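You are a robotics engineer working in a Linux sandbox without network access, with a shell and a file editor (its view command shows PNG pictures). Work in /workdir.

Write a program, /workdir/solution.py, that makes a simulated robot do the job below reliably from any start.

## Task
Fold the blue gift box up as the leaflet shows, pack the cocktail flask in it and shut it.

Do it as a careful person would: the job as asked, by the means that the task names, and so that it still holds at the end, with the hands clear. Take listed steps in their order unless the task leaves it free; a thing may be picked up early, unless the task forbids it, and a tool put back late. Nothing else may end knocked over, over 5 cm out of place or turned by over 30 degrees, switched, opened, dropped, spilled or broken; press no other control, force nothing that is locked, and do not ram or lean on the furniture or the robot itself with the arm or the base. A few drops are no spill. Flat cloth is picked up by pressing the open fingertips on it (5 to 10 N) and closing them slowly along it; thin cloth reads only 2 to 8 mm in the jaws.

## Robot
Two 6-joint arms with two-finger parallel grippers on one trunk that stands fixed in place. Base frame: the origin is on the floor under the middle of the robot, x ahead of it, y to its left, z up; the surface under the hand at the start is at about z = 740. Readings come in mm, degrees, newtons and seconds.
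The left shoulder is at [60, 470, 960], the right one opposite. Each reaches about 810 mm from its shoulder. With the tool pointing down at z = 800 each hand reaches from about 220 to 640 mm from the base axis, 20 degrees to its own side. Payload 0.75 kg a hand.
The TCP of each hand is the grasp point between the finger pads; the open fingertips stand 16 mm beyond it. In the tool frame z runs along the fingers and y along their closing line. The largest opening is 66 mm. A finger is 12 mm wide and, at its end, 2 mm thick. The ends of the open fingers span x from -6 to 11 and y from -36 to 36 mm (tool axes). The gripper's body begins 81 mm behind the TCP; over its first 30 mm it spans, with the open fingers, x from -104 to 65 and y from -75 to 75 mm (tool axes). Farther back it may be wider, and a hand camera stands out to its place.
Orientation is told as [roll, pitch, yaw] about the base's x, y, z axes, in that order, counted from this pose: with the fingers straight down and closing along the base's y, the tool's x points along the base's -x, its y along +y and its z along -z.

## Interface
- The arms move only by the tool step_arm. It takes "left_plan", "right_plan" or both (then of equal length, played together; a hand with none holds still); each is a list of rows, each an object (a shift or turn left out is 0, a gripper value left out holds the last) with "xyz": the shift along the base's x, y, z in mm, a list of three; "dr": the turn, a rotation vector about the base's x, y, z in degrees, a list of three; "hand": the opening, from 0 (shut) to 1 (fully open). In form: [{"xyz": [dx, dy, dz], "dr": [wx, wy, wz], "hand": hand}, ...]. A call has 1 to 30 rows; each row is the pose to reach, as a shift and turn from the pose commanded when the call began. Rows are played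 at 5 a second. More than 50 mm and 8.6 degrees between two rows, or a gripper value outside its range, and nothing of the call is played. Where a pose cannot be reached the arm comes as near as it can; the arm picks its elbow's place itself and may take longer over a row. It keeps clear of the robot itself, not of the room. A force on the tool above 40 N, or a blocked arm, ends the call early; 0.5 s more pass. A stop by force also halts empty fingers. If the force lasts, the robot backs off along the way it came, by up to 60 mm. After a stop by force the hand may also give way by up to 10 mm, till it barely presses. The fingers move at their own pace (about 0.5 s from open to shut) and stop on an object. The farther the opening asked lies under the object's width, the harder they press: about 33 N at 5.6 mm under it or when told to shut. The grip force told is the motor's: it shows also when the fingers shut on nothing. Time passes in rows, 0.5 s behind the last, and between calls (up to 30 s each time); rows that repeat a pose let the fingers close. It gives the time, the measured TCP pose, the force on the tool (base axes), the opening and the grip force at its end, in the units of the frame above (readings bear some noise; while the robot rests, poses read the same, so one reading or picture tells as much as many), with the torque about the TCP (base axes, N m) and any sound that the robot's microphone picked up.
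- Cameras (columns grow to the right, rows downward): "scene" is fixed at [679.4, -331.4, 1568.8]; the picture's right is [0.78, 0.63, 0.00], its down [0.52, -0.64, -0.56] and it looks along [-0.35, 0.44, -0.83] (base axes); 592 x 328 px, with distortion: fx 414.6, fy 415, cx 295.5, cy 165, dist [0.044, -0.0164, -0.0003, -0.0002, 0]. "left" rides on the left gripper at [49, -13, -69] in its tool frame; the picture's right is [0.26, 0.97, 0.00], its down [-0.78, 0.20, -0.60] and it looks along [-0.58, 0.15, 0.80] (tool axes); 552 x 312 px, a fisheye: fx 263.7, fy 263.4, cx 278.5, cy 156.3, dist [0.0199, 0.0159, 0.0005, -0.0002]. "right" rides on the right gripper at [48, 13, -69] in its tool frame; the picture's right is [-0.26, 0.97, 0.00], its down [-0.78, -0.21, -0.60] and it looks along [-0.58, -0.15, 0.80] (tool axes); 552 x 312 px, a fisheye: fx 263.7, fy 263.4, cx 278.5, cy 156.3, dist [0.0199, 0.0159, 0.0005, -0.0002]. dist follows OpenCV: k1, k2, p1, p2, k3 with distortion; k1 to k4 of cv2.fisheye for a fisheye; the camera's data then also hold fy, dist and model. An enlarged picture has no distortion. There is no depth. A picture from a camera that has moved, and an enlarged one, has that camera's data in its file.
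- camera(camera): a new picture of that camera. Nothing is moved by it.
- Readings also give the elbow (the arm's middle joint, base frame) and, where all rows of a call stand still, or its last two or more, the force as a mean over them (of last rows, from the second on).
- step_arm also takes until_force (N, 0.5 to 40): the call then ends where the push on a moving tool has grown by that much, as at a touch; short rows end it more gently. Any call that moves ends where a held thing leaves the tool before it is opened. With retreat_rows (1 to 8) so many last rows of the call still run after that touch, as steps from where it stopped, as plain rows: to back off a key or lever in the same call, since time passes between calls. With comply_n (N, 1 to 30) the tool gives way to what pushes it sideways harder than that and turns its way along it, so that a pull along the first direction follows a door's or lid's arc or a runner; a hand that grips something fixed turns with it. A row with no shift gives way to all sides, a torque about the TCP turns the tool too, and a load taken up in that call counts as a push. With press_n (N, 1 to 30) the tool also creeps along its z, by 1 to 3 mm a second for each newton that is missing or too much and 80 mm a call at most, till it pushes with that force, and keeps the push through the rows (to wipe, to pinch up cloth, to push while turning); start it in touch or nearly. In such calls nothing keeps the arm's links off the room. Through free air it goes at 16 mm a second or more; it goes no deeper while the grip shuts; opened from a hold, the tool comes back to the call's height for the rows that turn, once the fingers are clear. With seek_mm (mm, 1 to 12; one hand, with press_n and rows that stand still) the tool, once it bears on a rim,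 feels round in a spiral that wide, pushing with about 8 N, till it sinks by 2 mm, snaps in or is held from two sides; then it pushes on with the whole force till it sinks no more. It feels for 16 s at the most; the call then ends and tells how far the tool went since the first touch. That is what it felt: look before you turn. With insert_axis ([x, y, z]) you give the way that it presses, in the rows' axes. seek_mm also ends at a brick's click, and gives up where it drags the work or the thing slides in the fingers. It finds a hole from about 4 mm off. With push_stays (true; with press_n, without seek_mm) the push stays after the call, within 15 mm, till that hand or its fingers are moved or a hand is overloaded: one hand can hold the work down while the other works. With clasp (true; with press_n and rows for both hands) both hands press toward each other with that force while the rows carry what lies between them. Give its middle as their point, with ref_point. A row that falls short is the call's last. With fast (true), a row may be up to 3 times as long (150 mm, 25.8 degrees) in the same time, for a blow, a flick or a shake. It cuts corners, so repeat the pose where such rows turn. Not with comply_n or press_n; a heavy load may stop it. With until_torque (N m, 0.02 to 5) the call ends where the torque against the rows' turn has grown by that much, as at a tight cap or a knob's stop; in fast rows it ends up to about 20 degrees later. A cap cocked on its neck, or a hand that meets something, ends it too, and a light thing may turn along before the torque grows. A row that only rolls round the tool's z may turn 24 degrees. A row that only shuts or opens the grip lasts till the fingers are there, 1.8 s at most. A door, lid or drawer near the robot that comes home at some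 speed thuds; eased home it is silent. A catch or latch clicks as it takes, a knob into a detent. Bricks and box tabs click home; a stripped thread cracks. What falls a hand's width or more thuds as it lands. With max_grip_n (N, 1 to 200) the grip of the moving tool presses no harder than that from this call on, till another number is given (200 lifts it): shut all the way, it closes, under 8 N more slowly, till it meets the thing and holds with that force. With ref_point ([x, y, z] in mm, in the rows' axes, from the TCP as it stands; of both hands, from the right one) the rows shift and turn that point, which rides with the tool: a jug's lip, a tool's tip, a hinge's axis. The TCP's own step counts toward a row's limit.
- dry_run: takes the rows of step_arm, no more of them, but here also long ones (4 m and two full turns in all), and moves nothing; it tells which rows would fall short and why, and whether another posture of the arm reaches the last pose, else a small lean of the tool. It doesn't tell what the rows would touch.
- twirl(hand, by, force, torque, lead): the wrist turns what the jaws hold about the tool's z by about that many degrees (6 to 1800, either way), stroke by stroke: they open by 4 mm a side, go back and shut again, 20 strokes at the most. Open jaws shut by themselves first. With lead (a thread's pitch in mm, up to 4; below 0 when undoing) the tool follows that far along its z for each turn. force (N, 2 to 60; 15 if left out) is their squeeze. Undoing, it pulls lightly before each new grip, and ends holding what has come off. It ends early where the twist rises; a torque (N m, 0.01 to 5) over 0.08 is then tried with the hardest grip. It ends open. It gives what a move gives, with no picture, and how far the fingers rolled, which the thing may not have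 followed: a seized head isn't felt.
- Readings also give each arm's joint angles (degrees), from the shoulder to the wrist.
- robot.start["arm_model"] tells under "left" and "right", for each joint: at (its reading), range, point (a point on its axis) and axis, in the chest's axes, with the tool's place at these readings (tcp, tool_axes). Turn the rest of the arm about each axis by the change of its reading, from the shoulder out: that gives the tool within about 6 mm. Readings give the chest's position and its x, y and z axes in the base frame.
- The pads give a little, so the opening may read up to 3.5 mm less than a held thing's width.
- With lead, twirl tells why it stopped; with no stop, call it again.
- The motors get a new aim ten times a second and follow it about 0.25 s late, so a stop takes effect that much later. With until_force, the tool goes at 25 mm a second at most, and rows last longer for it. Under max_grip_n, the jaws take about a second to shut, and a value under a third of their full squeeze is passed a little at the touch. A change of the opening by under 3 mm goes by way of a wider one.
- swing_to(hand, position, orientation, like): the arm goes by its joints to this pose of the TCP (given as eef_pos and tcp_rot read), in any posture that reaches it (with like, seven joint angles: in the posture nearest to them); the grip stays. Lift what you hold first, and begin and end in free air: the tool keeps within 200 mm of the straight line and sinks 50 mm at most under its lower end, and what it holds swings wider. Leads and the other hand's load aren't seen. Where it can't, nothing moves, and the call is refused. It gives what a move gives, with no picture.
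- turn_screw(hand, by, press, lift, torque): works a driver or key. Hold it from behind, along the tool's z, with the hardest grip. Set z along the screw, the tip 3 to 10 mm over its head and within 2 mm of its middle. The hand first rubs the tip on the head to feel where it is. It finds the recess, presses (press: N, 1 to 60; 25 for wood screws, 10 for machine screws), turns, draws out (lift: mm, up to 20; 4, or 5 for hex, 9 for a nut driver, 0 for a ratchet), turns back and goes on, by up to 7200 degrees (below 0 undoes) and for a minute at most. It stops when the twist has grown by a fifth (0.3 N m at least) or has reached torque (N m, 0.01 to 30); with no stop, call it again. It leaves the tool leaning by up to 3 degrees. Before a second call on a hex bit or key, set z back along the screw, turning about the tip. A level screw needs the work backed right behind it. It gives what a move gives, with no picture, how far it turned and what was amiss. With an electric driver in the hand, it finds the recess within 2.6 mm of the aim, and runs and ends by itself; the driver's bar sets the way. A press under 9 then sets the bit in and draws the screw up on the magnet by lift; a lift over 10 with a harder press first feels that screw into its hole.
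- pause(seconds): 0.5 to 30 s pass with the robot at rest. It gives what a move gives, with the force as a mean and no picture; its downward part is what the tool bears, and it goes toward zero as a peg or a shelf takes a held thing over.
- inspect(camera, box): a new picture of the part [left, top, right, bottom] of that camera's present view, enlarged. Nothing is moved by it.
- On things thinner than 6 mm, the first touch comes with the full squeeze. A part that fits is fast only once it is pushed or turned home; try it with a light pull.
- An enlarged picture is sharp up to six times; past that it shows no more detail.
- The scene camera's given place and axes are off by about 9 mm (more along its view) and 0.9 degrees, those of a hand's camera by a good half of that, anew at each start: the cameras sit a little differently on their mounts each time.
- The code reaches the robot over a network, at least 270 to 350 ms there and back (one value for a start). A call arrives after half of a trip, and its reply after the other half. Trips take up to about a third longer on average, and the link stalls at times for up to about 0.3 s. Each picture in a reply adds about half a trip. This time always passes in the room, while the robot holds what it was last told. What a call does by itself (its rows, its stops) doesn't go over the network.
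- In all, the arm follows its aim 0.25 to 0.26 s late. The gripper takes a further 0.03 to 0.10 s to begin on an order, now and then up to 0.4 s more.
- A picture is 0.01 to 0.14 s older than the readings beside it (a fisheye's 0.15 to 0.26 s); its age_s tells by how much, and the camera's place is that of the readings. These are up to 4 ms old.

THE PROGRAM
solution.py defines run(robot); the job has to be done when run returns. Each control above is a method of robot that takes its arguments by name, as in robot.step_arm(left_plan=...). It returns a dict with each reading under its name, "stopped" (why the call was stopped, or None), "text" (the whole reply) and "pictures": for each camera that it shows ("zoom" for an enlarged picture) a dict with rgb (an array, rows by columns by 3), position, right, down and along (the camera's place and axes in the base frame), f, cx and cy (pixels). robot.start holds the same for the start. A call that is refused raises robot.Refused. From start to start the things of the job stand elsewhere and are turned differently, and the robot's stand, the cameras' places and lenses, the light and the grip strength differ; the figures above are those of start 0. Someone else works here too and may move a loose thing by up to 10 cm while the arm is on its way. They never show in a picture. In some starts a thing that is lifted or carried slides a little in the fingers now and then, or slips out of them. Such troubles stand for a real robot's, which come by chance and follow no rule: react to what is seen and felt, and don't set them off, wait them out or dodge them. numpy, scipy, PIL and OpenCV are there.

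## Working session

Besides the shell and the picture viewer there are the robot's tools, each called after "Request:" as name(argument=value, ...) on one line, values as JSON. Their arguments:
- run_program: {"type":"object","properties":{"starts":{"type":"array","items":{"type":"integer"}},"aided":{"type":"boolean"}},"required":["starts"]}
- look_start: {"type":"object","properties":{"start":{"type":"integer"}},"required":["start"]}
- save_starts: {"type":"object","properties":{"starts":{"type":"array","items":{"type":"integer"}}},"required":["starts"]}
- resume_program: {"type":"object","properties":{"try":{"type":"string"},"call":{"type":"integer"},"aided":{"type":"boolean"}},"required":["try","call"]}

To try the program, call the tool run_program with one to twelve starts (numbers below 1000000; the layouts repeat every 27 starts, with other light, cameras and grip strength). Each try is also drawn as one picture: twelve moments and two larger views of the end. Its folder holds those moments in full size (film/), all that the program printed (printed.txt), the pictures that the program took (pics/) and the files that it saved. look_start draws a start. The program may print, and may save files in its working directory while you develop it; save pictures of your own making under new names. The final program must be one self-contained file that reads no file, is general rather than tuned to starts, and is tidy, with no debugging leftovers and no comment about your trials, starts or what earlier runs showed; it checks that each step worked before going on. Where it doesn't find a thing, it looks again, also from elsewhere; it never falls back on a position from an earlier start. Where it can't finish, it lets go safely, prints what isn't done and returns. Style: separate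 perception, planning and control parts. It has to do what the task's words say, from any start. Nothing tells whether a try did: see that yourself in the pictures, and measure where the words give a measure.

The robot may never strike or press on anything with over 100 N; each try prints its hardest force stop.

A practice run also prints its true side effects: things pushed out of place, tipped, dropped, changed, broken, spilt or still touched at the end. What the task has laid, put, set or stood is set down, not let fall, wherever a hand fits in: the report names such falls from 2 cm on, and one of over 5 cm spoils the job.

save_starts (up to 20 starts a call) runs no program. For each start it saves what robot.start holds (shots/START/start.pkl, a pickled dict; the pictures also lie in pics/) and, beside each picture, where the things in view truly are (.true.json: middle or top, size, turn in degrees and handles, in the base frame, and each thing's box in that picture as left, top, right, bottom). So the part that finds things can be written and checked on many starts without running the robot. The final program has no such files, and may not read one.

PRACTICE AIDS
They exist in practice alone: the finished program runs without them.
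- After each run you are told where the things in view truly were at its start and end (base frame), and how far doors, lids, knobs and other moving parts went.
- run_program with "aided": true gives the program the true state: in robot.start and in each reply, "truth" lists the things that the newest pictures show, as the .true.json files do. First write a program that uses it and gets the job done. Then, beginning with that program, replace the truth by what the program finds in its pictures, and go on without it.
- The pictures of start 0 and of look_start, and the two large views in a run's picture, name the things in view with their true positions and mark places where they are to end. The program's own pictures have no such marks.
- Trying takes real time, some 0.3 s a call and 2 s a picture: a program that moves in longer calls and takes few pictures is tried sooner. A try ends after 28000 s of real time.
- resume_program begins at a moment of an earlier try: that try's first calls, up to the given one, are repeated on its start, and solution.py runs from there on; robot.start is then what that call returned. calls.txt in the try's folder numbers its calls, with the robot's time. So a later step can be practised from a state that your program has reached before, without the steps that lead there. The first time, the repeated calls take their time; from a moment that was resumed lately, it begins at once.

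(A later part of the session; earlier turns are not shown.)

Request:
run_program(starts=[115,217,222,223,224,227,228,231,232,235,236,239], aided=false)

```text
start 115: the program ran to its end; ended at 1043 s after 554 calls; force stops 0; side effects: none; picture: runs/083_start115/film.png
truly, at the start (base frame, mm): blue gift box middle [268.0, 176.0, 741.0], turned -14.0 degrees; cocktail flask middle [581.0, -93.0, 752.0], turned 52.0 degrees; blue gift box inside top [269.0, 180.0, 743.0], turned -14.0 degrees; leaflet middle [540.0, 413.0, 873.0], turned -46.0 degrees; blue gift box right lid wing middle [398.0, 302.0, 741.0], turned to 0.0 degrees (shut 90.0, open 0.0); blue gift box tuck flap middle [323.0, 394.0, 741.0], turned to -0.0 degrees (shut 90.0, open 0.0); blue gift box lid middle [305.0, 324.0, 741.0], turned to -0.0 degrees (shut 90.0, open 0.0); blue gift box right back ear middle [391.0, 224.0, 741.0], turned to 0.0 degrees (shut 90.0, open 0.0); blue gift box back wall middle [287.0, 251.0, 741.0], turned to -0.0 degrees (shut 90.0, open 0.0); blue gift box left lid wing middle [213.0, 348.0, 741.0], turned to 0.0 degrees (shut 90.0, open 0.0); blue gift box right outer wall middle [379.0, 149.0, 741.0], turned to -0.0 degrees (shut 90.0, open 0.0); blue gift box right wall top middle [407.0, 142.0, 741.0], turned to -0.0 degrees (shut 90.0, open 0.0); blue gift box right inner wall middle [434.0, 135.0, 741.0], turned to 0.0 degrees (shut 90.0, open 0.0); blue gift box left back ear middle [183.0, 275.0, 741.0], turned to 0.0 degrees (shut 90.0, open 0.0); blue gift box right front ear middle [354.0, 77.0, 741.0], turned to -0.0 degrees (shut 90.0, open 0.0); blue gift box left outer wall middle [158.0, 204.0, 741.0], turned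 to -0.0 degrees (shut 90.0, open 0.0)
truly, at the end (base frame, mm): blue gift box middle [428.0, 57.0, 741.0], turned -92.0 degrees; leaflet middle [540.0, 413.0, 873.0], turned -46.0 degrees; blue gift box left wall top middle [431.0, 142.0, 793.0], turned to 81.8 degrees (shut 90.0, open 0.0); blue gift box right wall top middle [425.0, -28.0, 793.0], turned to 85.1 degrees (shut 90.0, open 0.0); blue gift box left front ear middle [399.0, 143.0, 768.0], turned to 89.4 degrees (shut 90.0, open 0.0); blue gift box left outer wall middle [431.0, 146.0, 767.0], turned to 89.5 degrees (shut 90.0, open 0.0); blue gift box right front ear middle [393.0, -27.0, 768.0], turned to 89.4 degrees (shut 90.0, open 0.0); blue gift box right outer wall middle [425.0, -31.0, 767.0], turned to 89.4 degrees (shut 90.0, open 0.0); blue gift box left inner wall middle [431.0, 138.0, 769.0], turned to 97.3 degrees (shut 90.0, open 0.0); blue gift box right inner wall middle [425.0, -24.0, 768.0], turned to 94.1 degrees (shut 90.0, open 0.0); blue gift box lid middle [428.0, 57.0, 790.0], turned to 91.2 degrees (shut 90.0, open 0.0); blue gift box front wall middle [374.0, 59.0, 767.0], turned to 83.2 degrees (shut 90.0, open 0.0); blue gift box tuck flap middle [379.0, 59.0, 766.0], turned to 88.1 degrees (shut 90.0, open 0.0); blue gift box back wall middle [479.0, 55.0, 767.0], turned to 91.5 degrees (shut 90.0, open 0.0)
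truly, parts that move: blue gift box right lid wing turns from 90 (shut) to 0 (open) degrees: 0 at the start, 0 to 172 on the way, 99.4 at the end; blue gift box tuck flap turns from 90 (shut) to 0 (open) degrees: -0 at the start, -1.6 to 103.8 on the way, 88.1 at the end; blue gift box lid turns from 90 (shut) to 0 (open) degrees: -0 at the start, -4.6 to 91.2 on the way, 91.2 at the end; blue gift box right back ear turns from 90 (shut) to 0 (open) degrees: 0 at the start, -6.7 to 132.8 on the way, 89.4 at the end; blue gift box back wall turns from 90 (shut) to 0 (open) degrees: -0 at the start, -0.1 to 139 on the way, 91.5 at the end; blue gift box left lid wing turns from 90 (shut) to 0 (open) degrees: 0 at the start, -0.1 to 172 on the way, 99.5 at the end; blue gift box right outer wall turns from 90 (shut) to 0 (open) degrees: -0 at the start, -0.1 to 94.8 on the way, 89.4 at the end; blue gift box right wall top turns from 90 (shut) to 0 (open) degrees: -0 at the start, -0.2 to 95 on the way, 85.1 at the end

start 217: the program ran to its end; ended at 1138 s after 598 calls; force stops 0; side effects: none; picture: runs/083_start217/film.png
truly, at the start (base frame, mm): blue gift box middle [377.0, 21.0, 741.0], turned -63.0 degrees; cocktail flask middle [625.0, -81.0, 752.0], turned 167.0 degrees; blue gift box inside top [381.0, 22.0, 743.0], turned -63.0 degrees; blue gift box left outer wall middle [326.0, 122.0, 741.0], turned to -0.0 degrees (shut 90.0, open 0.0); blue gift box left wall top middle [312.0, 148.0, 741.0], turned to -0.0 degrees (shut 90.0, open 0.0); blue gift box left inner wall middle [300.0, 173.0, 741.0], turned to 0.0 degrees (shut 90.0, open 0.0); blue gift box left back ear middle [396.0, 150.0, 741.0], turned to 0.0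 degrees (shut 90.0, open 0.0); blue gift box left front ear middle [261.0, 82.0, 741.0], turned to -0.0 degrees (shut 90.0, open 0.0); blue gift box back wall middle [446.0, 56.0, 741.0], turned to -0.0 degrees (shut 90.0, open 0.0); blue gift box front wall middle [309.0, -14.0, 741.0], turned to 0.0 degrees (shut 90.0, open 0.0); blue gift box left lid wing middle [471.0, 175.0, 741.0], turned to 0.0 degrees (shut 90.0, open 0.0); blue gift box right front ear middle [359.0, -109.0, 741.0], turned to -0.0 degrees (shut 90.0, open 0.0); blue gift box lid middle [513.0, 90.0, 741.0], turned to -0.0 degrees (shut 90.0, open 0.0); blue gift box right outer wall middle [429.0, -81.0, 741.0], turned to -0.0 degrees (shut 90.0, open 0.0); blue gift box right wall top middle [443.0, -107.0, 741.0], turned to -0.0 degrees (shut 90.0, open 0.0); blue gift box right inner wall middle [455.0, -132.0, 741.0], turned to 0.0 degrees (shut 90.0, open 0.0)
truly, at the end (base frame, mm): blue gift box middle [423.0, 54.0, 741.0], turned -92.0 degrees; blue gift box left wall top middle [426.0, 139.0, 793.0], turned to 81.9 degrees (shut 90.0, open 0.0); blue gift box right wall top middle [420.0, -31.0, 793.0], turned to 85.1 degrees (shut 90.0, open 0.0); blue gift box left front ear middle [394.0, 140.0, 768.0], turned to 89.4 degrees (shut 90.0, open 0.0); blue gift box left outer wall middle [427.0, 143.0, 767.0], turned to 89.5 degrees (shut 90.0, open 0.0); blue gift box right outer wall middle [419.0, -34.0, 767.0], turned to 89.5 degrees (shut 90.0, open 0.0); blue gift box right front ear middle [388.0, -30.0, 768.0], turned to 89.4 degrees (shut 90.0, open 0.0); blue gift box left inner wall middle [426.0, 135.0, 769.0], turned to 97.2 degrees (shut 90.0, open 0.0); blue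 gift box right inner wall middle [420.0, -27.0, 768.0], turned to 94.1 degrees (shut 90.0, open 0.0); blue gift box right lid wing middle [420.0, -20.0, 772.0], turned to 99.0 degrees (shut 90.0, open 0.0); leaflet middle [625.0, 353.0, 873.0], turned -46.0 degrees; blue gift box lid middle [423.0, 54.0, 790.0], turned to 91.2 degrees (shut 90.0, open 0.0); blue gift box front wall middle [369.0, 56.0, 767.0], turned to 83.5 degrees (shut 90.0, open 0.0); blue gift box tuck flap middle [374.0, 56.0, 766.0], turned to 88.1 degrees (shut 90.0, open 0.0); blue gift box back wall middle [474.0, 52.0, 767.0], turned to 91.5 degrees (shut 90.0, open 0.0)
truly, parts that move: blue gift box left outer wall turns from 90 (shut) to 0 (open) degrees: -0 at the start, -1.5 to 95.4 on the way, 89.5 at the end; blue gift box left wall top turns from 90 (shut) to 0 (open) degrees: -0 at the start, -0.1 to 95.3 on the way, 81.9 at the end; blue gift box left inner wall turns from 90 (shut) to 0 (open) degrees: 0 at the start, -0.1 to 112.3 on the way, 97.2 at the end; blue gift box left back ear turns from 90 (shut) to 0 (open) degrees: 0 at the start, -68.9 to 132.8 on the way, 89.4 at the end; blue gift box left front ear turns from 90 (shut) to 0 (open) degrees: -0 at the start, -30.4 to 147.2 on the way, 89.4 at the end; blue gift box back wall turns from 90 (shut) to 0 (open) degrees: -0 at the start, -0.1 to 139.4 on the way, 91.5 at the end; blue gift box front wall turns from 90 (shut) to 0 (open) degrees: 0 at the start, 0 to 140.6 on the way, 83.5 at the end; blue gift box left lid wing turns from 90 (shut) to 0 (open) degrees: 0 at the start, -0.6 to 172 on the way, 102.2 at the end

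start 222: the program ran to its end; ended at 1108 s after 560 calls; force stops 1, the hardest at 40 N; side effects: none; picture: runs/083_start222/film.png
truly, at the start (base frame, mm): blue gift box middle [337.0, 106.0, 741.0], turned -46.0 degrees; cocktail flask middle [556.0, -93.0, 752.0], turned 94.0 degrees; blue gift box inside top [340.0, 109.0, 743.0], turned -46.0 degrees; blue gift box left lid wing middle [383.0, 281.0, 741.0], turned to 0.0 degrees (shut 90.0, open 0.0); blue gift box right front ear middle [356.0, -24.0, 741.0], turned to -0.0 degrees (shut 90.0, open 0.0); blue gift box lid middle [448.0, 211.0, 741.0], turned to -0.0 degrees (shut 90.0, open 0.0); blue gift box left back ear middle [318.0, 236.0, 741.0], turned to 0.0 degrees (shut 90.0, open 0.0); blue gift box tuck flap middle [500.0, 260.0, 741.0], turned to -0.0 degrees (shut 90.0, open 0.0); blue gift box back wall middle [393.0, 159.0, 741.0], turned to -0.0 degrees (shut 90.0, open 0.0); blue gift box right wall top middle [436.0, 2.0, 741.0], turned to 0.0 degrees (shut 90.0, open 0.0); blue gift box right inner wall middle [455.0, -18.0, 741.0], turned to 0.0 degrees (shut 90.0, open 0.0); blue gift box right outer wall middle [416.0, 23.0, 741.0], turned to -0.0 degrees (shut 90.0, open 0.0); blue gift box front wall middle [282.0, 53.0, 741.0], turned to 0.0 degrees (shut 90.0, open 0.0); blue gift box left outer wall middle [259.0, 189.0, 741.0], turned to -0.0 degrees (shut 90.0, open 0.0); blue gift box left wall top middle [239.0, 210.0, 741.0], turned to -0.0 degrees (shut 90.0, open 0.0); blue gift box right lid wing middle [514.0, 143.0, 741.0], turned to 0.0 degrees (shut 90.0, open 0.0)
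truly, at the end (base frame, mm): blue gift box middle [431.0, 52.0, 741.0], turned -93.0 degrees; blue gift box left wall top middle [435.0, 137.0, 793.0], turned to 82.3 degrees (shut 90.0, open 0.0); blue gift box right wall top middle [426.0, -33.0, 793.0], turned to 85.4 degrees (shut 90.0, open 0.0); blue gift box left front ear middle [403.0, 139.0, 768.0], turned to 89.4 degrees (shut 90.0, open 0.0); blue gift box left outer wall middle [435.0, 141.0, 767.0], turned to 89.5 degrees (shut 90.0, open 0.0); blue gift box right outer wall middle [426.0, -36.0, 767.0], turned to 89.4 degrees (shut 90.0, open 0.0); blue gift box left inner wall middle [435.0, 134.0, 769.0], turned to 96.8 degrees (shut 90.0, open 0.0); blue gift box right inner wall middle [427.0, -29.0, 768.0], turned to 93.8 degrees (shut 90.0, open 0.0); blue gift box right lid wing middle [427.0, -21.0, 772.0], turned to 102.2 degrees (shut 90.0, open 0.0); blue gift box lid middle [431.0, 52.0, 790.0], turned to 91.2 degrees (shut 90.0, open 0.0); blue gift box front wall middle [376.0, 55.0, 767.0], turned to 83.3 degrees (shut 90.0, open 0.0); blue gift box tuck flap middle [382.0, 55.0, 766.0], turned to 88.1 degrees (shut 90.0, open 0.0); leaflet middle [601.0, 495.0, 873.0], turned -37.0 degrees; blue gift box back wall middle [481.0, 50.0, 767.0], turned to 91.5 degrees (shut 90.0, open 0.0)
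truly, parts that move: blue gift box left lid wing turns from 90 (shut) to 0 (open) degrees: 0 at the start, -0.7 to 172 on the way, 101.7 at the end; blue gift box right front ear turns from 90 (shut) to 0 (open) degrees: -0 at the start, -25.5 to 148.7 on the way, 89.4 at the end; blue gift box lid turns from 90 (shut) to 0 (open) degrees: -0 at the start, -4 to 91.2 on the way, 91.2 at the end; blue gift box left back ear turns from 90 (shut) to 0 (open) degrees: 0 at the start, -68.6 to 132.4 on the way, 89.4 at the end; blue gift box tuck flap turns from 90 (shut) to 0 (open) degrees: -0 at the start, -1.5 to 104.6 on the way, 88.1 at the end; blue gift box back wall turns from 90 (shut) to 0 (open) degrees: -0 at the start, -0.1 to 138.3 on the way, 91.5 at the end; blue gift box right wall top turns from 90 (shut) to 0 (open) degrees: 0 at the start, -0.1 to 98 on the way, 85.4 at the end; blue gift box right inner wall turns from 90 (shut) to 0 (open) degrees: 0 at the start, -0.1 to 110 on the way, 93.8 at the end

start 223: the program ran to its end; ended at 1080 s after 560 calls; force stops 1, the hardest at 40 N; side effects: none; picture: runs/083_start223/film.png
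truly, at the start (base frame, mm): blue gift box middle [268.0, 176.0, 741.0], turned -14.0 degrees; cocktail flask middle [581.0, -93.0, 752.0], turned 52.0 degrees; blue gift box inside top [269.0, 180.0, 743.0], turned -14.0 degrees; leaflet middle [540.0, 413.0, 873.0], turned -46.0 degrees; blue gift box right lid wing middle [398.0, 302.0, 741.0], turned to 0.0 degrees (shut 90.0, open 0.0); blue gift box lid middle [305.0, 324.0, 741.0], turned to -0.0 degrees (shut 90.0, open 0.0); blue gift box tuck flap middle [323.0, 394.0, 741.0], turned to -0.0 degrees (shut 90.0, open 0.0); blue gift box right back ear middle [391.0, 224.0, 741.0], turned to 0.0 degrees (shut 90.0, open 0.0); blue gift box back wall middle [287.0, 251.0, 741.0], turned to -0.0 degrees (shut 90.0, open 0.0); blue gift box left lid wing middle [213.0, 348.0, 741.0], turned to 0.0 degrees (shut 90.0, open 0.0); blue gift box right outer wall middle [379.0, 149.0, 741.0], turned to -0.0 degrees (shut 90.0, open 0.0); blue gift box right wall top middle [407.0, 142.0, 741.0], turned to -0.0 degrees (shut 90.0, open 0.0); blue gift box right inner wall middle [434.0, 135.0, 741.0], turned to 0.0 degrees (shut 90.0, open 0.0); blue gift box left back ear middle [183.0, 275.0, 741.0], turned to 0.0 degrees (shut 90.0, open 0.0); blue gift box right front ear middle [354.0, 77.0, 741.0], turned to -0.0 degrees (shut 90.0, open 0.0); blue gift box left outer wall middle [158.0, 204.0, 741.0], turned to -0.0 degrees (shut 90.0, open 0.0)
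truly, at the end (base frame, mm): blue gift box middle [429.0, 52.0, 741.0], turned -93.0 degrees; leaflet middle [540.0, 413.0, 873.0], turned -46.0 degrees; blue gift box right wall top middle [425.0, -33.0, 792.0], turned to 92.4 degrees (shut 90.0, open 0.0); blue gift box left wall top middle [434.0, 137.0, 793.0], turned to 84.2 degrees (shut 90.0, open 0.0); blue gift box left front ear middle [402.0, 139.0, 768.0], turned to 89.4 degrees (shut 90.0, open 0.0); blue gift box right outer wall middle [424.0, -36.0, 767.0], turned to 89.4 degrees (shut 90.0, open 0.0); blue gift box left outer wall middle [434.0, 140.0, 767.0], turned to 89.5 degrees (shut 90.0, open 0.0); blue gift box right inner wall middle [425.0, -29.0, 768.0], turned to 86.8 degrees (shut 90.0, open 0.0); blue gift box left inner wall middle [434.0, 133.0, 768.0], turned to 94.9 degrees (shut 90.0, open 0.0); blue gift box right lid wing middle [425.0, -22.0, 772.0], turned to 99.0 degrees (shut 90.0, open 0.0); blue gift box lid middle [430.0, 52.0, 790.0], turned to 91.1 degrees (shut 90.0, open 0.0); blue gift box front wall middle [375.0, 55.0, 767.0], turned to 84.6 degrees (shut 90.0, open 0.0); blue gift box tuck flap middle [380.0, 54.0, 766.0], turned to 88.2 degrees (shut 90.0, open 0.0); blue gift box back wall middle [480.0, 49.0, 767.0], turned to 91.5 degrees (shut 90.0, open 0.0)
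truly, parts that move: blue gift box right lid wing turns from 90 (shut) to 0 (open) degrees: 0 at the start, 0 to 172 on the way, 99 at the end; blue gift box lid turns from 90 (shut) to 0 (open) degrees: -0 at the start, -7.3 to 91.2 on the way, 91.1 at the end; blue gift box tuck flap turns from 90 (shut) to 0 (open) degrees: -0 at the start, -1.5 to 113.9 on the way, 88.2 at the end; blue gift box right back ear turns from 90 (shut) to 0 (open) degrees: 0 at the start, -5.7 to 137 on the way, 89.4 at the end; blue gift box back wall turns from 90 (shut) to 0 (open) degrees: -0 at the start, -0.1 to 138.5 on the way, 91.5 at the end; blue gift box left lid wing turns from 90 (shut) to 0 (open) degrees: 0 at the start, -0.7 to 172 on the way, 98.7 at the end; blue gift box right outer wall turns from 90 (shut) to 0 (open) degrees: -0 at the start, -0.3 to 95.9 on the way, 89.4 at the end; blue gift box right wall top turns from 90 (shut) to 0 (open) degrees: -0 at the start, -0.2 to 98.2 on the way, 92.4 at the end

start 224: the program ran to its end; ended at 1067 s after 533 calls; force stops 0; side effects: none; picture: runs/083_start224/film.png
truly, at the start (base frame, mm): blue gift box middle [328.0, 87.0, 741.0], turned -94.0 degrees; cocktail flask middle [546.0, -92.0, 752.0], turned -19.0 degrees; blue gift box inside top [332.0, 86.0, 743.0], turned -94.0 degrees; blue gift box left outer wall middle [335.0, 200.0, 741.0], turned to -0.0 degrees (shut 90.0, open 0.0); blue gift box left wall top middle [337.0, 229.0, 741.0], turned to -0.0 degrees (shut 90.0, open 0.0); blue gift box left back ear middle [410.0, 188.0, 741.0], turned to 0.0 degrees (shut 90.0, open 0.0); blue gift box right inner wall middle [316.0, -84.0, 741.0], turned to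 0.0 degrees (shut 90.0, open 0.0); blue gift box right wall top middle [318.0, -56.0, 741.0], turned to 0.0 degrees (shut 90.0, open 0.0); blue gift box left inner wall middle [339.0, 257.0, 741.0], turned to 0.0 degrees (shut 90.0, open 0.0); blue gift box right outer wall middle [320.0, -27.0, 741.0], turned to -0.0 degrees (shut 90.0, open 0.0); blue gift box right back ear middle [396.0, -26.0, 741.0], turned to 0.0 degrees (shut 90.0, open 0.0); blue gift box left front ear middle [260.0, 199.0, 741.0], turned to -0.0 degrees (shut 90.0, open 0.0); blue gift box back wall middle [405.0, 81.0, 741.0], turned to -0.0 degrees (shut 90.0, open 0.0); blue gift box left lid wing middle [487.0, 171.0, 741.0], turned to 0.0 degrees (shut 90.0, open 0.0); blue gift box right front ear middle [245.0, -15.0, 741.0], turned to -0.0 degrees (shut 90.0, open 0.0); blue gift box right lid wing middle [474.0, -19.0, 741.0], turned to 0.0 degrees (shut 90.0, open 0.0)
truly, at the end (base frame, mm): blue gift box middle [425.0, 52.0, 741.0], turned -92.0 degrees; blue gift box left wall top middle [428.0, 137.0, 793.0], turned to 83.4 degrees (shut 90.0, open 0.0); blue gift box right wall top middle [421.0, -33.0, 793.0], turned to 89.6 degrees (shut 90.0, open 0.0); blue gift box right outer wall middle [421.0, -36.0, 767.0], turned to 89.4 degrees (shut 90.0, open 0.0); blue gift box left outer wall middle [428.0, 140.0, 767.0], turned to 89.5 degrees (shut 90.0, open 0.0); blue gift box right front ear middle [389.0, -32.0, 768.0], turned to 89.4 degrees (shut 90.0, open 0.0); blue gift box left inner wall middle [428.0, 133.0, 769.0], turned to 95.7 degrees (shut 90.0, open 0.0); blue gift box right inner wall middle [421.0, -29.0, 768.0], turned to 89.6 degrees (shut 90.0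, open 0.0); blue gift box left lid wing middle [428.0, 126.0, 772.0], turned to 100.2 degrees (shut 90.0, open 0.0); blue gift box right lid wing middle [422.0, -22.0, 772.0], turned to 99.5 degrees (shut 90.0, open 0.0); blue gift box lid middle [425.0, 52.0, 790.0], turned to 91.2 degrees (shut 90.0, open 0.0); blue gift box front wall middle [371.0, 54.0, 767.0], turned to 83.8 degrees (shut 90.0, open 0.0); blue gift box tuck flap middle [376.0, 54.0, 766.0], turned to 88.1 degrees (shut 90.0, open 0.0); blue gift box back wall middle [476.0, 50.0, 767.0], turned to 91.4 degrees (shut 90.0, open 0.0); leaflet middle [772.0, 225.0, 873.0], turned -95.0 degrees
truly, parts that move: blue gift box left outer wall turns from 90 (shut) to 0 (open) degrees: -0 at the start, -1.6 to 95.1 on the way, 89.5 at the end; blue gift box left wall top turns from 90 (shut) to 0 (open) degrees: -0 at the start, -0.1 to 97.5 on the way, 83.4 at the end; blue gift box left back ear turns from 90 (shut) to 0 (open) degrees: 0 at the start, -69.2 to 136.3 on the way, 89.4 at the end; blue gift box right inner wall turns from 90 (shut) to 0 (open) degrees: 0 at the start, 0 to 111 on the way, 89.6 at the end; blue gift box right wall top turns from 90 (shut) to 0 (open) degrees: 0 at the start, 0 to 97.9 on the way, 89.6 at the end; blue gift box left inner wall turns from 90 (shut) to 0 (open) degrees: 0 at the start, 0 to 108.8 on the way, 95.7 at the end; blue gift box right outer wall turns from 90 (shut) to 0 (open) degrees: -0 at the start, -0.1 to 95.9 on the way, 89.4 at the end; blue gift box right back ear turns from 90 (shut) to 0 (open) degrees: 0 at the start, -3.4 to 134.3 on the way, 89.4 at the end

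start 227: the program ran to its end; ended at 1030 s after 548 calls; force stops 0; side effects: none; picture: runs/083_start227/film.png
truly, at the start (base frame, mm): blue gift box middle [276.0, 34.0, 741.0], turned -48.0 degrees; cocktail flask middle [592.0, 53.0, 752.0], turned 150.0 degrees; blue gift box inside top [279.0, 37.0, 743.0], turned -48.0 degrees; blue gift box left back ear middle [260.0, 164.0, 741.0], turned to 0.0 degrees (shut 90.0, open 0.0); blue gift box left lid wing middle [326.0, 207.0, 741.0], turned to 0.0 degrees (shut 90.0, open 0.0); blue gift box back wall middle [333.0, 86.0, 741.0], turned to -0.0 degrees (shut 90.0, open 0.0); blue gift box lid middle [389.0, 136.0, 741.0], turned to -0.0 degrees (shut 90.0, open 0.0); blue gift box right front ear middle [291.0, -96.0, 741.0], turned to -0.0 degrees (shut 90.0, open 0.0); blue gift box left outer wall middle [199.0, 119.0, 741.0], turned to -0.0 degrees (shut 90.0, open 0.0); blue gift box right outer wall middle [352.0, -51.0, 741.0], turned to -0.0 degrees (shut 90.0, open 0.0); blue gift box front wall middle [219.0, -17.0, 741.0], turned to 0.0 degrees (shut 90.0, open 0.0); blue gift box right wall top middle [371.0, -72.0, 741.0], turned to 0.0 degrees (shut 90.0, open 0.0); blue gift box tuck flap middle [442.0, 184.0, 741.0], turned to -0.0 degrees (shut 90.0, open 0.0); blue gift box left wall top middle [180.0, 140.0, 741.0], turned to -0.0 degrees (shut 90.0, open 0.0); blue gift box right inner wall middle [390.0, -93.0, 741.0], turned to 0.0 degrees (shut 90.0, open 0.0); blue gift box left inner wall middle [161.0, 161.0, 741.0], turned to 0.0 degrees (shut 90.0, open 0.0)
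truly, at the end (base frame, mm): blue gift box left wall top middle [425.0, 140.0, 793.0], turned to 83.8 degrees (shut 90.0, open 0.0); blue gift box right wall top middle [417.0, -30.0, 792.0], turned to 92.2 degrees (shut 90.0, open 0.0); blue gift box left front ear middle [393.0, 142.0, 768.0], turned to 89.4 degrees (shut 90.0, open 0.0); blue gift box left outer wall middle [425.0, 144.0, 767.0], turned to 89.5 degrees (shut 90.0, open 0.0); blue gift box right outer wall middle [417.0, -33.0, 767.0], turned to 89.4 degrees (shut 90.0, open 0.0); blue gift box left inner wall middle [425.0, 137.0, 769.0], turned to 95.4 degrees (shut 90.0, open 0.0); blue gift box left lid wing middle [425.0, 129.0, 772.0], turned to 99.6 degrees (shut 90.0, open 0.0); blue gift box right inner wall middle [417.0, -26.0, 768.0], turned to 86.9 degrees (shut 90.0, open 0.0); blue gift box right lid wing middle [418.0, -18.0, 772.0], turned to 100.3 degrees (shut 90.0, open 0.0); leaflet middle [607.0, 337.0, 873.0], turned -41.0 degrees; blue gift box lid middle [421.0, 55.0, 790.0], turned to 91.2 degrees (shut 90.0, open 0.0); blue gift box front wall middle [367.0, 58.0, 767.0], turned to 84.4 degrees (shut 90.0, open 0.0); blue gift box tuck flap middle [372.0, 57.0, 766.0], turned to 88.2 degrees (shut 90.0, open 0.0); blue gift box back wall middle [472.0, 53.0, 767.0], turned to 91.5 degrees (shut 90.0, open 0.0)
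truly, parts that move: blue gift box left back ear turns from 90 (shut) to 0 (open) degrees: 0 at the start, -68 to 129.4 on the way, 89.4 at the end; blue gift box left lid wing turns from 90 (shut) to 0 (open) degrees: 0 at the start, -0.9 to 172 on the way, 99.6 at the end; blue gift box back wall turns from 90 (shut) to 0 (open) degrees: -0 at the start, -0.1 to 136.8 on the way, 91.5 at the end; blue gift box lid turns from 90 (shut) to 0 (open) degrees: -0 at the start, -4.2 to 91.2 on the way, 91.2 at the end; blue gift box right front ear turns from 90 (shut) to 0 (open) degrees: -0 at the start, -7.8 to 148 on the way, 89.4 at the end; blue gift box left outer wall turns from 90 (shut) to 0 (open) degrees: -0 at the start, -1.4 to 95.8 on the way, 89.5 at the end; blue gift box right outer wall turns from 90 (shut) to 0 (open) degrees: -0 at the start, -0.1 to 95.8 on the way, 89.4 at the end; blue gift box front wall turns from 90 (shut) to 0 (open) degrees: 0 at the start, 0 to 140.2 on the way, 84.4 at the end

start 228: the program ran to its end; ended at 1058 s after 545 calls; force stops 0; side effects: none; picture: runs/083_start228/film.png
truly, at the start (base frame, mm): blue gift box middle [350.0, 83.0, 741.0], turned -61.0 degrees; cocktail flask middle [551.0, -80.0, 752.0], turned 117.0 degrees; blue gift box inside top [353.0, 85.0, 743.0], turned -61.0 degrees; blue gift box left back ear middle [365.0, 214.0, 741.0], turned to 0.0 degrees (shut 90.0, open 0.0); blue gift box left outer wall middle [295.0, 183.0, 741.0], turned to -0.0 degrees (shut 90.0, open 0.0); blue gift box left lid wing middle [438.0, 241.0, 741.0], turned to 0.0 degrees (shut 90.0, open 0.0); blue gift box left wall top middle [281.0, 208.0, 741.0], turned to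 -0.0 degrees (shut 90.0, open 0.0); blue gift box back wall middle [418.0, 120.0, 741.0], turned to -0.0 degrees (shut 90.0, open 0.0); blue gift box left inner wall middle [268.0, 233.0, 741.0], turned to 0.0 degrees (shut 90.0, open 0.0); blue gift box lid middle [484.0, 157.0, 741.0], turned to -0.0 degrees (shut 90.0, open 0.0); blue gift box left front ear middle [232.0, 141.0, 741.0], turned to -0.0 degrees (shut 90.0, open 0.0); blue gift box tuck flap middle [546.0, 191.0, 741.0], turned to -0.0 degrees (shut 90.0, open 0.0); blue gift box front wall middle [283.0, 46.0, 741.0], turned to 0.0 degrees (shut 90.0, open 0.0); blue gift box right back ear middle [468.0, 26.0, 741.0], turned to 0.0 degrees (shut 90.0, open 0.0); blue gift box right lid wing middle [530.0, 74.0, 741.0], turned to 0.0 degrees (shut 90.0, open 0.0); blue gift box right outer wall middle [405.0, -17.0, 741.0], turned to -0.0 degrees (shut 90.0, open 0.0)
truly, at the end (base frame, mm): blue gift box left wall top middle [429.0, 137.0, 793.0], turned to 84.2 degrees (shut 90.0, open 0.0); blue gift box right wall top middle [419.0, -34.0, 793.0], turned to 85.9 degrees (shut 90.0, open 0.0); blue gift box left front ear middle [397.0, 138.0, 768.0], turned to 89.4 degrees (shut 90.0, open 0.0); blue gift box left outer wall middle [429.0, 140.0, 767.0], turned to 89.5 degrees (shut 90.0, open 0.0); blue gift box left inner wall middle [429.0, 133.0, 768.0], turned to 95.0 degrees (shut 90.0, open 0.0); blue gift box right outer wall middle [419.0, -37.0, 767.0], turned to 89.4 degrees (shut 90.0, open 0.0); blue gift box right front ear middle [387.0, -32.0, 768.0], turned to 89.4 degrees (shut 90.0, open 0.0); blue gift box left lid wing middle [429.0, 125.0, 772.0], turned to 99.7 degrees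 (shut 90.0, open 0.0); blue gift box right inner wall middle [419.0, -30.0, 768.0], turned to 93.2 degrees (shut 90.0, open 0.0); blue gift box right lid wing middle [420.0, -22.0, 772.0], turned to 99.6 degrees (shut 90.0, open 0.0); leaflet middle [615.0, 416.0, 873.0], turned -44.0 degrees; blue gift box lid middle [424.0, 51.0, 790.0], turned to 91.2 degrees (shut 90.0, open 0.0); blue gift box front wall middle [370.0, 55.0, 767.0], turned to 83.3 degrees (shut 90.0, open 0.0); blue gift box tuck flap middle [375.0, 54.0, 766.0], turned to 88.1 degrees (shut 90.0, open 0.0); blue gift box back wall middle [475.0, 48.0, 767.0], turned to 91.5 degrees (shut 90.0, open 0.0)
truly, parts that move: blue gift box left back ear turns from 90 (shut) to 0 (open) degrees: 0 at the start, -70 to 133.1 on the way, 89.4 at the end; blue gift box left outer wall turns from 90 (shut) to 0 (open) degrees: -0 at the start, -1.3 to 95.2 on the way, 89.5 at the end; blue gift box left lid wing turns from 90 (shut) to 0 (open) degrees: 0 at the start, -0.8 to 172 on the way, 99.7 at the end; blue gift box left wall top turns from 90 (shut) to 0 (open) degrees: -0 at the start, -0.3 to 97.5 on the way, 84.2 at the end; blue gift box back wall turns from 90 (shut) to 0 (open) degrees: -0 at the start, -0 to 138.6 on the way, 91.5 at the end; blue gift box left inner wall turns from 90 (shut) to 0 (open) degrees: 0 at the start, 0 to 110.2 on the way, 95 at the end; blue gift box lid turns from 90 (shut) to 0 (open) degrees: -0 at the start, -4 to 91.2 on the way, 91.2 at the end; blue gift box left front ear turns from 90 (shut) to 0 (open) degrees: -0 at the start, -29.5 to 150.3 on the way, 89.4 at the end

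start 231: the program ran to its end; ended at 999 s after 515 calls; force stops 0; side effects: none; picture: runs/083_start231/film.png
truly, at the start (base frame, mm): blue gift box middle [355.0, 112.0, 741.0], turned -94.0 degrees; cocktail flask middle [468.0, -98.0, 752.0], turned -145.0 degrees; blue gift box inside top [359.0, 112.0, 743.0], turned -94.0 degrees; blue gift box right inner wall middle [341.0, -59.0, 741.0], turned to 0.0 degrees (shut 90.0, open 0.0); blue gift box right wall top middle [344.0, -31.0, 741.0], turned to -0.0 degrees (shut 90.0, open 0.0); blue gift box right outer wall middle [346.0, -2.0, 741.0], turned to -0.0 degrees (shut 90.0, open 0.0); blue gift box right back ear middle [422.0, -1.0, 741.0], turned to 0.0 degrees (shut 90.0, open 0.0); blue gift box right front ear middle [271.0, 11.0, 741.0], turned to -0.0 degrees (shut 90.0, open 0.0); blue gift box left inner wall middle [368.0, 282.0, 741.0], turned to 0.0 degrees (shut 90.0, open 0.0); blue gift box left wall top middle [366.0, 254.0, 741.0], turned to -0.0 degrees (shut 90.0, open 0.0); blue gift box left outer wall middle [363.0, 226.0, 741.0], turned to -0.0 degrees (shut 90.0, open 0.0); blue gift box left front ear middle [287.0, 225.0, 741.0], turned to -0.0 degrees (shut 90.0, open 0.0); blue gift box left back ear middle [438.0, 213.0, 741.0], turned to 0.0 degrees (shut 90.0, open 0.0); blue gift box right lid wing middle [500.0, 5.0, 741.0], turned to 0.0 degrees (shut 90.0, open 0.0); blue gift box back wall middle [431.0, 106.0, 741.0], turned to -0.0 degrees (shut 90.0, open 0.0); blue gift box front wall middle [278.0, 118.0, 741.0], turned to 0.0 degrees (shut 90.0, open 0.0)
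truly, at the end (base frame, mm): blue gift box middle [428.0, 56.0, 741.0], turned -92.0 degrees; blue gift box right wall top middle [425.0, -29.0, 793.0], turned to 86.6 degrees (shut 90.0, open 0.0); blue gift box left wall top middle [432.0, 141.0, 793.0], turned to 82.9 degrees (shut 90.0, open 0.0); blue gift box right front ear middle [392.0, -28.0, 768.0], turned to 89.4 degrees (shut 90.0, open 0.0); blue gift box right outer wall middle [424.0, -33.0, 767.0], turned to 89.4 degrees (shut 90.0, open 0.0); blue gift box left front ear middle [400.0, 142.0, 768.0], turned to 89.4 degrees (shut 90.0, open 0.0); blue gift box right inner wall middle [425.0, -26.0, 768.0], turned to 92.6 degrees (shut 90.0, open 0.0); blue gift box left outer wall middle [432.0, 144.0, 767.0], turned to 89.5 degrees (shut 90.0, open 0.0); blue gift box right lid wing middle [425.0, -18.0, 772.0], turned to 99.6 degrees (shut 90.0, open 0.0); blue gift box left inner wall middle [432.0, 137.0, 769.0], turned to 96.2 degrees (shut 90.0, open 0.0); blue gift box lid middle [429.0, 56.0, 790.0], turned to 91.3 degrees (shut 90.0, open 0.0); blue gift box front wall middle [374.0, 58.0, 767.0], turned to 83.4 degrees (shut 90.0, open 0.0); blue gift box tuck flap middle [379.0, 58.0, 766.0], turned to 88.0 degrees (shut 90.0, open 0.0); blue gift box back wall middle [479.0, 54.0, 767.0], turned to 91.3 degrees (shut 90.0, open 0.0)
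truly, parts that move: blue gift box right inner wall turns from 90 (shut) to 0 (open) degrees: 0 at the start, 0 to 109.3 on the way, 92.6 at the end; blue gift box right wall top turns from 90 (shut) to 0 (open) degrees: -0 at the start, -0.1 to 97.5 on the way, 86.6 at the end; blue gift box right outer wall turns from 90 (shut) to 0 (open) degrees: -0 at the start, -0.1 to 96.4 on the way, 89.4 at the end; blue gift box right back ear turns from 90 (shut) to 0 (open) degrees: 0 at the start, 0 to 133.5 on the way, 89.4 at the end; blue gift box right front ear turns from 90 (shut) to 0 (open) degrees: -0 at the start, -8 to 148.6 on the way, 89.4 at the end; blue gift box left inner wall turns from 90 (shut) to 0 (open) degrees: 0 at the start, 0 to 108.2 on the way, 96.2 at the end; blue gift box left wall top turns from 90 (shut) to 0 (open) degrees: -0 at the start, -0 to 95.3 on the way, 82.9 at the end; blue gift box left outer wall turns from 90 (shut) to 0 (open) degrees: -0 at the start, -1.8 to 96.9 on the way, 89.5 at the end

start 232: the program ran to its end; ended at 1080 s after 556 calls; force stops 2, the hardest at 40 N; side effects: none; picture: runs/083_start232/film.png
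truly, at the start (base frame, mm): blue gift box middle [351.0, 129.0, 741.0], turned -80.0 degrees; cocktail flask middle [499.0, -113.0, 752.0], turned -14.0 degrees; blue gift box inside top [355.0, 130.0, 743.0], turned -80.0 degrees; blue gift box right inner wall middle [381.0, -39.0, 741.0], turned to 0.0 degrees (shut 90.0, open 0.0); blue gift box right wall top middle [376.0, -12.0, 741.0], turned to -0.0 degrees (shut 90.0, open 0.0); blue gift box right front ear middle [295.0, 10.0, 741.0], turned to -0.0 degrees (shut 90.0, open 0.0); blue gift box right outer wall middle [371.0, 17.0, 741.0], turned to -0.0 degrees (shut 90.0, open 0.0); blue gift box right back ear middle [444.0, 37.0, 741.0], turned to 0.0 degrees (shut 90.0, open 0.0); blue gift box left back ear middle [406.0, 248.0, 741.0], turned to 0.0 degrees (shut 90.0, open 0.0); blue gift box left wall top middle [326.0, 270.0, 741.0], turned to -0.0 degrees (shut 90.0, open 0.0); blue gift box left outer wall middle [331.0, 241.0, 741.0], turned to -0.0 degrees (shut 90.0, open 0.0); blue gift box left inner wall middle [321.0, 297.0, 741.0], turned to 0.0 degrees (shut 90.0, open 0.0); blue gift box left lid wing middle [485.0, 250.0, 741.0], turned to 0.0 degrees (shut 90.0, open 0.0); blue gift box front wall middle [275.0, 115.0, 741.0], turned to 0.0 degrees (shut 90.0, open 0.0); blue gift box left front ear middle [257.0, 221.0, 741.0], turned to -0.0 degrees (shut 90.0, open 0.0); blue gift box back wall middle [427.0, 143.0, 741.0], turned to -0.0 degrees (shut 90.0, open 0.0)
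truly, at the end (base frame, mm): blue gift box middle [417.0, 52.0, 741.0], turned -98.0 degrees; blue gift box right wall top middle [404.0, -32.0, 792.0], turned to 91.2 degrees (shut 90.0, open 0.0); blue gift box left wall top middle [429.0, 136.0, 793.0], turned to 88.0 degrees (shut 90.0, open 0.0); blue gift box left front ear middle [398.0, 141.0, 768.0], turned to 89.4 degrees (shut 90.0, open 0.0); blue gift box right outer wall middle [404.0, -36.0, 767.0], turned to 89.4 degrees (shut 90.0, open 0.0); blue gift box right front ear middle [373.0, -27.0, 768.0], turned to 89.4 degrees (shut 90.0, open 0.0); blue gift box left outer wall middle [430.0, 140.0, 767.0], turned to 89.4 degrees (shut 90.0, open 0.0); blue gift box right inner wall middle [405.0, -28.0, 768.0], turned to 88.0 degrees (shut 90.0, open 0.0); blue gift box right lid wing middle [406.0, -21.0, 772.0], turned to 98.8 degrees (shut 90.0, open 0.0); blue gift box left inner wall middle [429.0, 133.0, 768.0], turned to 91.1 degrees (shut 90.0, open 0.0); blue gift box left lid wing middle [428.0, 125.0, 772.0], turned to 98.8 degrees (shut 90.0, open 0.0); blue gift box lid middle [417.0, 52.0, 790.0], turned to 91.1 degrees (shut 90.0, open 0.0); blue gift box front wall middle [363.0, 60.0, 767.0], turned to 84.3 degrees (shut 90.0, open 0.0); blue gift box tuck flap middle [368.0, 59.0, 766.0], turned to 88.3 degrees (shut 90.0, open 0.0); blue gift box back wall middle [467.0, 45.0, 767.0], turned to 91.5 degrees (shut 90.0, open 0.0); leaflet middle [777.0, 158.0, 873.0], turned -88.0 degrees
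truly, parts that move: blue gift box right inner wall turns from 90 (shut) to 0 (open) degrees: 0 at the start, -0.1 to 110.2 on the way, 88 at the end; blue gift box right wall top turns from 90 (shut) to 0 (open) degrees: -0 at the start, -0.2 to 98.1 on the way, 91.2 at the end; blue gift box right front ear turns from 90 (shut) to 0 (open) degrees: -0 at the start, -8.9 to 149.7 on the way, 89.4 at the end; blue gift box right outer wall turns from 90 (shut) to 0 (open) degrees: -0 at the start, -0.2 to 95.8 on the way, 89.4 at the end; blue gift box right back ear turns from 90 (shut) to 0 (open) degrees: 0 at the start, -0.9 to 134.3 on the way, 89.4 at the end; blue gift box left back ear turns from 90 (shut) to 0 (open) degrees: 0 at the start, -68.3 to 133 on the way, 89.4 at the end; blue gift box left wall top turns from 90 (shut) to 0 (open) degrees: -0 at the start, -0 to 96.9 on the way, 88 at the end; blue gift box left outer wall turns from 90 (shut) to 0 (open) degrees: -0 at the start, -1.6 to 95.9 on the way, 89.4 at the end
Could not shut the lid at once: the tuck flap slipped off the finger.

start 235: the program ran to its end; ended at 1143 s after 580 calls; force stops 0; side effects: none; picture: runs/083_start235/film.png
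truly, at the start (base frame, mm): blue gift box middle [259.0, 261.0, 741.0], turned -30.0 degrees; cocktail flask middle [527.0, -45.0, 752.0], turned -171.0 degrees; blue gift box inside top [261.0, 264.0, 743.0], turned -30.0 degrees; blue gift box tuck flap middle [370.0, 456.0, 741.0], turned to -0.0 degrees (shut 90.0, open 0.0); blue gift box left lid wing middle [252.0, 441.0, 741.0], turned to 0.0 degrees (shut 90.0, open 0.0); blue gift box lid middle [334.0, 393.0, 741.0], turned to -0.0 degrees (shut 90.0, open 0.0); blue gift box back wall middle [297.0, 328.0, 741.0], turned to -0.0 degrees (shut 90.0, open 0.0); blue gift box left back ear middle [203.0, 379.0, 741.0], turned to 0.0 degrees (shut 90.0, open 0.0); blue gift box right lid wing middle [417.0, 347.0, 741.0], turned to 0.0 degrees (shut 90.0, open 0.0); leaflet middle [582.0, 395.0, 873.0], turned -60.0 degrees; blue gift box right back ear middle [389.0, 274.0, 741.0], turned to 0.0 degrees (shut 90.0, open 0.0); blue gift box left outer wall middle [160.0, 317.0, 741.0], turned to -0.0 degrees (shut 90.0, open 0.0); blue gift box right outer wall middle [358.0, 204.0, 741.0], turned to -0.0 degrees (shut 90.0, open 0.0); blue gift box right wall top middle [383.0, 190.0, 741.0], turned to -0.0 degrees (shut 90.0, open 0.0); blue gift box front wall middle [221.0, 194.0, 741.0], turned to 0.0 degrees (shut 90.0, open 0.0); blue gift box right inner wall middle [407.0, 176.0, 741.0], turned to 0.0 degrees (shut 90.0, open 0.0)
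truly, at the end (base frame, mm): blue gift box left wall top middle [429.0, 143.0, 793.0], turned to 83.5 degrees (shut 90.0, open 0.0); blue gift box right wall top middle [418.0, -27.0, 793.0], turned to 84.0 degrees (shut 90.0, open 0.0); blue gift box left front ear middle [397.0, 145.0, 768.0], turned to 89.4 degrees (shut 90.0, open 0.0); leaflet middle [582.0, 395.0, 873.0], turned -60.0 degrees; blue gift box right outer wall middle [417.0, -30.0, 767.0], turned to 89.5 degrees (shut 90.0, open 0.0); blue gift box left outer wall middle [429.0, 147.0, 767.0], turned to 89.5 degrees (shut 90.0, open 0.0); blue gift box right front ear middle [385.0, -25.0, 768.0], turned to 89.4 degrees (shut 90.0, open 0.0); blue gift box left inner wall middle [429.0, 139.0, 769.0], turned to 95.7 degrees (shut 90.0, open 0.0); blue gift box right inner wall middle [418.0, -23.0, 769.0], turned to 95.1 degrees (shut 90.0, open 0.0); blue gift box left lid wing middle [429.0, 132.0, 772.0], turned to 99.5 degrees (shut 90.0, open 0.0); blue gift box right lid wing middle [419.0, -16.0, 772.0], turned to 99.0 degrees (shut 90.0, open 0.0); blue gift box lid middle [424.0, 58.0, 790.0], turned to 91.2 degrees (shut 90.0, open 0.0); blue gift box front wall middle [369.0, 62.0, 767.0], turned to 83.3 degrees (shut 90.0, open 0.0); blue gift box tuck flap middle [374.0, 61.0, 766.0], turned to 88.1 degrees (shut 90.0, open 0.0); blue gift box back wall middle [474.0, 55.0, 767.0], turned to 91.5 degrees (shut 90.0, open 0.0)
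truly, parts that move: blue gift box tuck flap turns from 90 (shut) to 0 (open) degrees: -0 at the start, -1.4 to 127.1 on the way, 88.1 at the end; blue gift box left lid wing turns from 90 (shut) to 0 (open) degrees: 0 at the start, 0 to 172 on the way, 99.5 at the end; blue gift box lid turns from 90 (shut) to 0 (open) degrees: -0 at the start, -4.8 to 91.2 on the way, 91.2 at the end; blue gift box back wall turns from 90 (shut) to 0 (open) degrees: -0 at the start, -0.1 to 139.2 on the way, 91.5 at the end; blue gift box left back ear turns from 90 (shut) to 0 (open) degrees: 0 at the start, -68.2 to 133.6 on the way, 89.4 at the end; blue gift box right lid wing turns from 90 (shut) to 0 (open) degrees: 0 at the start, 0 to 172 on the way, 99 at the end; blue gift box right back ear turns from 90 (shut) to 0 (open) degrees: 0 at the start, -6.7 to 138.9 on the way, 89.4 at the end; blue gift box left outer wall turns from 90 (shut) to 0 (open) degrees: -0 at the start, -1.3 to 94.6 on the way, 89.5 at the end

start 236: the program ran to its end; ended at 1133 s after 569 calls; force stops 0; side effects: none; picture: runs/083_start236/film.png
truly, at the start (base frame, mm): blue gift box middle [274.0, 130.0, 741.0], turned -76.0 degrees; cocktail flask middle [482.0, -26.0, 752.0], turned 131.0 degrees; blue gift box inside top [278.0, 131.0, 743.0], turned -76.0 degrees; blue gift box right inner wall middle [315.0, -35.0, 741.0], turned to 0.0 degrees (shut 90.0, open 0.0); blue gift box right wall top middle [309.0, -8.0, 741.0], turned to -0.0 degrees (shut 90.0, open 0.0); blue gift box right outer wall middle [302.0, 20.0, 741.0], turned to -0.0 degrees (shut 90.0, open 0.0); blue gift box right back ear middle [373.0, 45.0, 741.0], turned to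 0.0 degrees (shut 90.0, open 0.0); blue gift box left lid wing middle [400.0, 260.0, 741.0], turned to 0.0 degrees (shut 90.0, open 0.0); blue gift box left back ear middle [322.0, 253.0, 741.0], turned to 0.0 degrees (shut 90.0, open 0.0); blue gift box right front ear middle [227.0, 8.0, 741.0], turned to -0.0 degrees (shut 90.0, open 0.0); blue gift box right lid wing middle [446.0, 75.0, 741.0], turned to 0.0 degrees (shut 90.0, open 0.0); blue gift box lid middle [422.0, 167.0, 741.0], turned to -0.0 degrees (shut 90.0, open 0.0); blue gift box back wall middle [349.0, 149.0, 741.0], turned to -0.0 degrees (shut 90.0, open 0.0); blue gift box left outer wall middle [247.0, 241.0, 741.0], turned to -0.0 degrees (shut 90.0, open 0.0); blue gift box left wall top middle [240.0, 269.0, 741.0], turned to -0.0 degrees (shut 90.0, open 0.0); blue gift box tuck flap middle [492.0, 184.0, 741.0], turned to -0.0 degrees (shut 90.0, open 0.0)
truly, at the end (base frame, mm): blue gift box middle [410.0, 56.0, 741.0], turned -98.0 degrees; blue gift box left wall top middle [421.0, 141.0, 793.0], turned to 86.3 degrees (shut 90.0, open 0.0); blue gift box right wall top middle [398.0, -28.0, 793.0], turned to 87.7 degrees (shut 90.0, open 0.0); blue gift box left front ear middle [389.0, 145.0, 768.0], turned to 89.4 degrees (shut 90.0, open 0.0); blue gift box left outer wall middle [422.0, 144.0, 767.0], turned to 89.4 degrees (shut 90.0, open 0.0); blue gift box left inner wall middle [421.0, 137.0, 768.0], turned to 92.9 degrees (shut 90.0, open 0.0); blue gift box left lid wing middle [420.0, 129.0, 772.0], turned to 102.0 degrees (shut 90.0, open 0.0); blue gift box right outer wall middle [398.0, -31.0, 767.0], turned to 89.4 degrees (shut 90.0, open 0.0); blue gift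 box right front ear middle [366.0, -23.0, 768.0], turned to 89.4 degrees (shut 90.0, open 0.0); blue gift box right inner wall middle [398.0, -24.0, 768.0], turned to 91.5 degrees (shut 90.0, open 0.0); blue gift box right lid wing middle [400.0, -17.0, 772.0], turned to 98.9 degrees (shut 90.0, open 0.0); leaflet middle [445.0, 548.0, 873.0], turned -52.0 degrees; blue gift box lid middle [410.0, 56.0, 790.0], turned to 91.3 degrees (shut 90.0, open 0.0); blue gift box front wall middle [356.0, 64.0, 767.0], turned to 83.6 degrees (shut 90.0, open 0.0); blue gift box tuck flap middle [361.0, 63.0, 766.0], turned to 88.0 degrees (shut 90.0, open 0.0); blue gift box back wall middle [460.0, 49.0, 767.0], turned to 91.3 degrees (shut 90.0, open 0.0)
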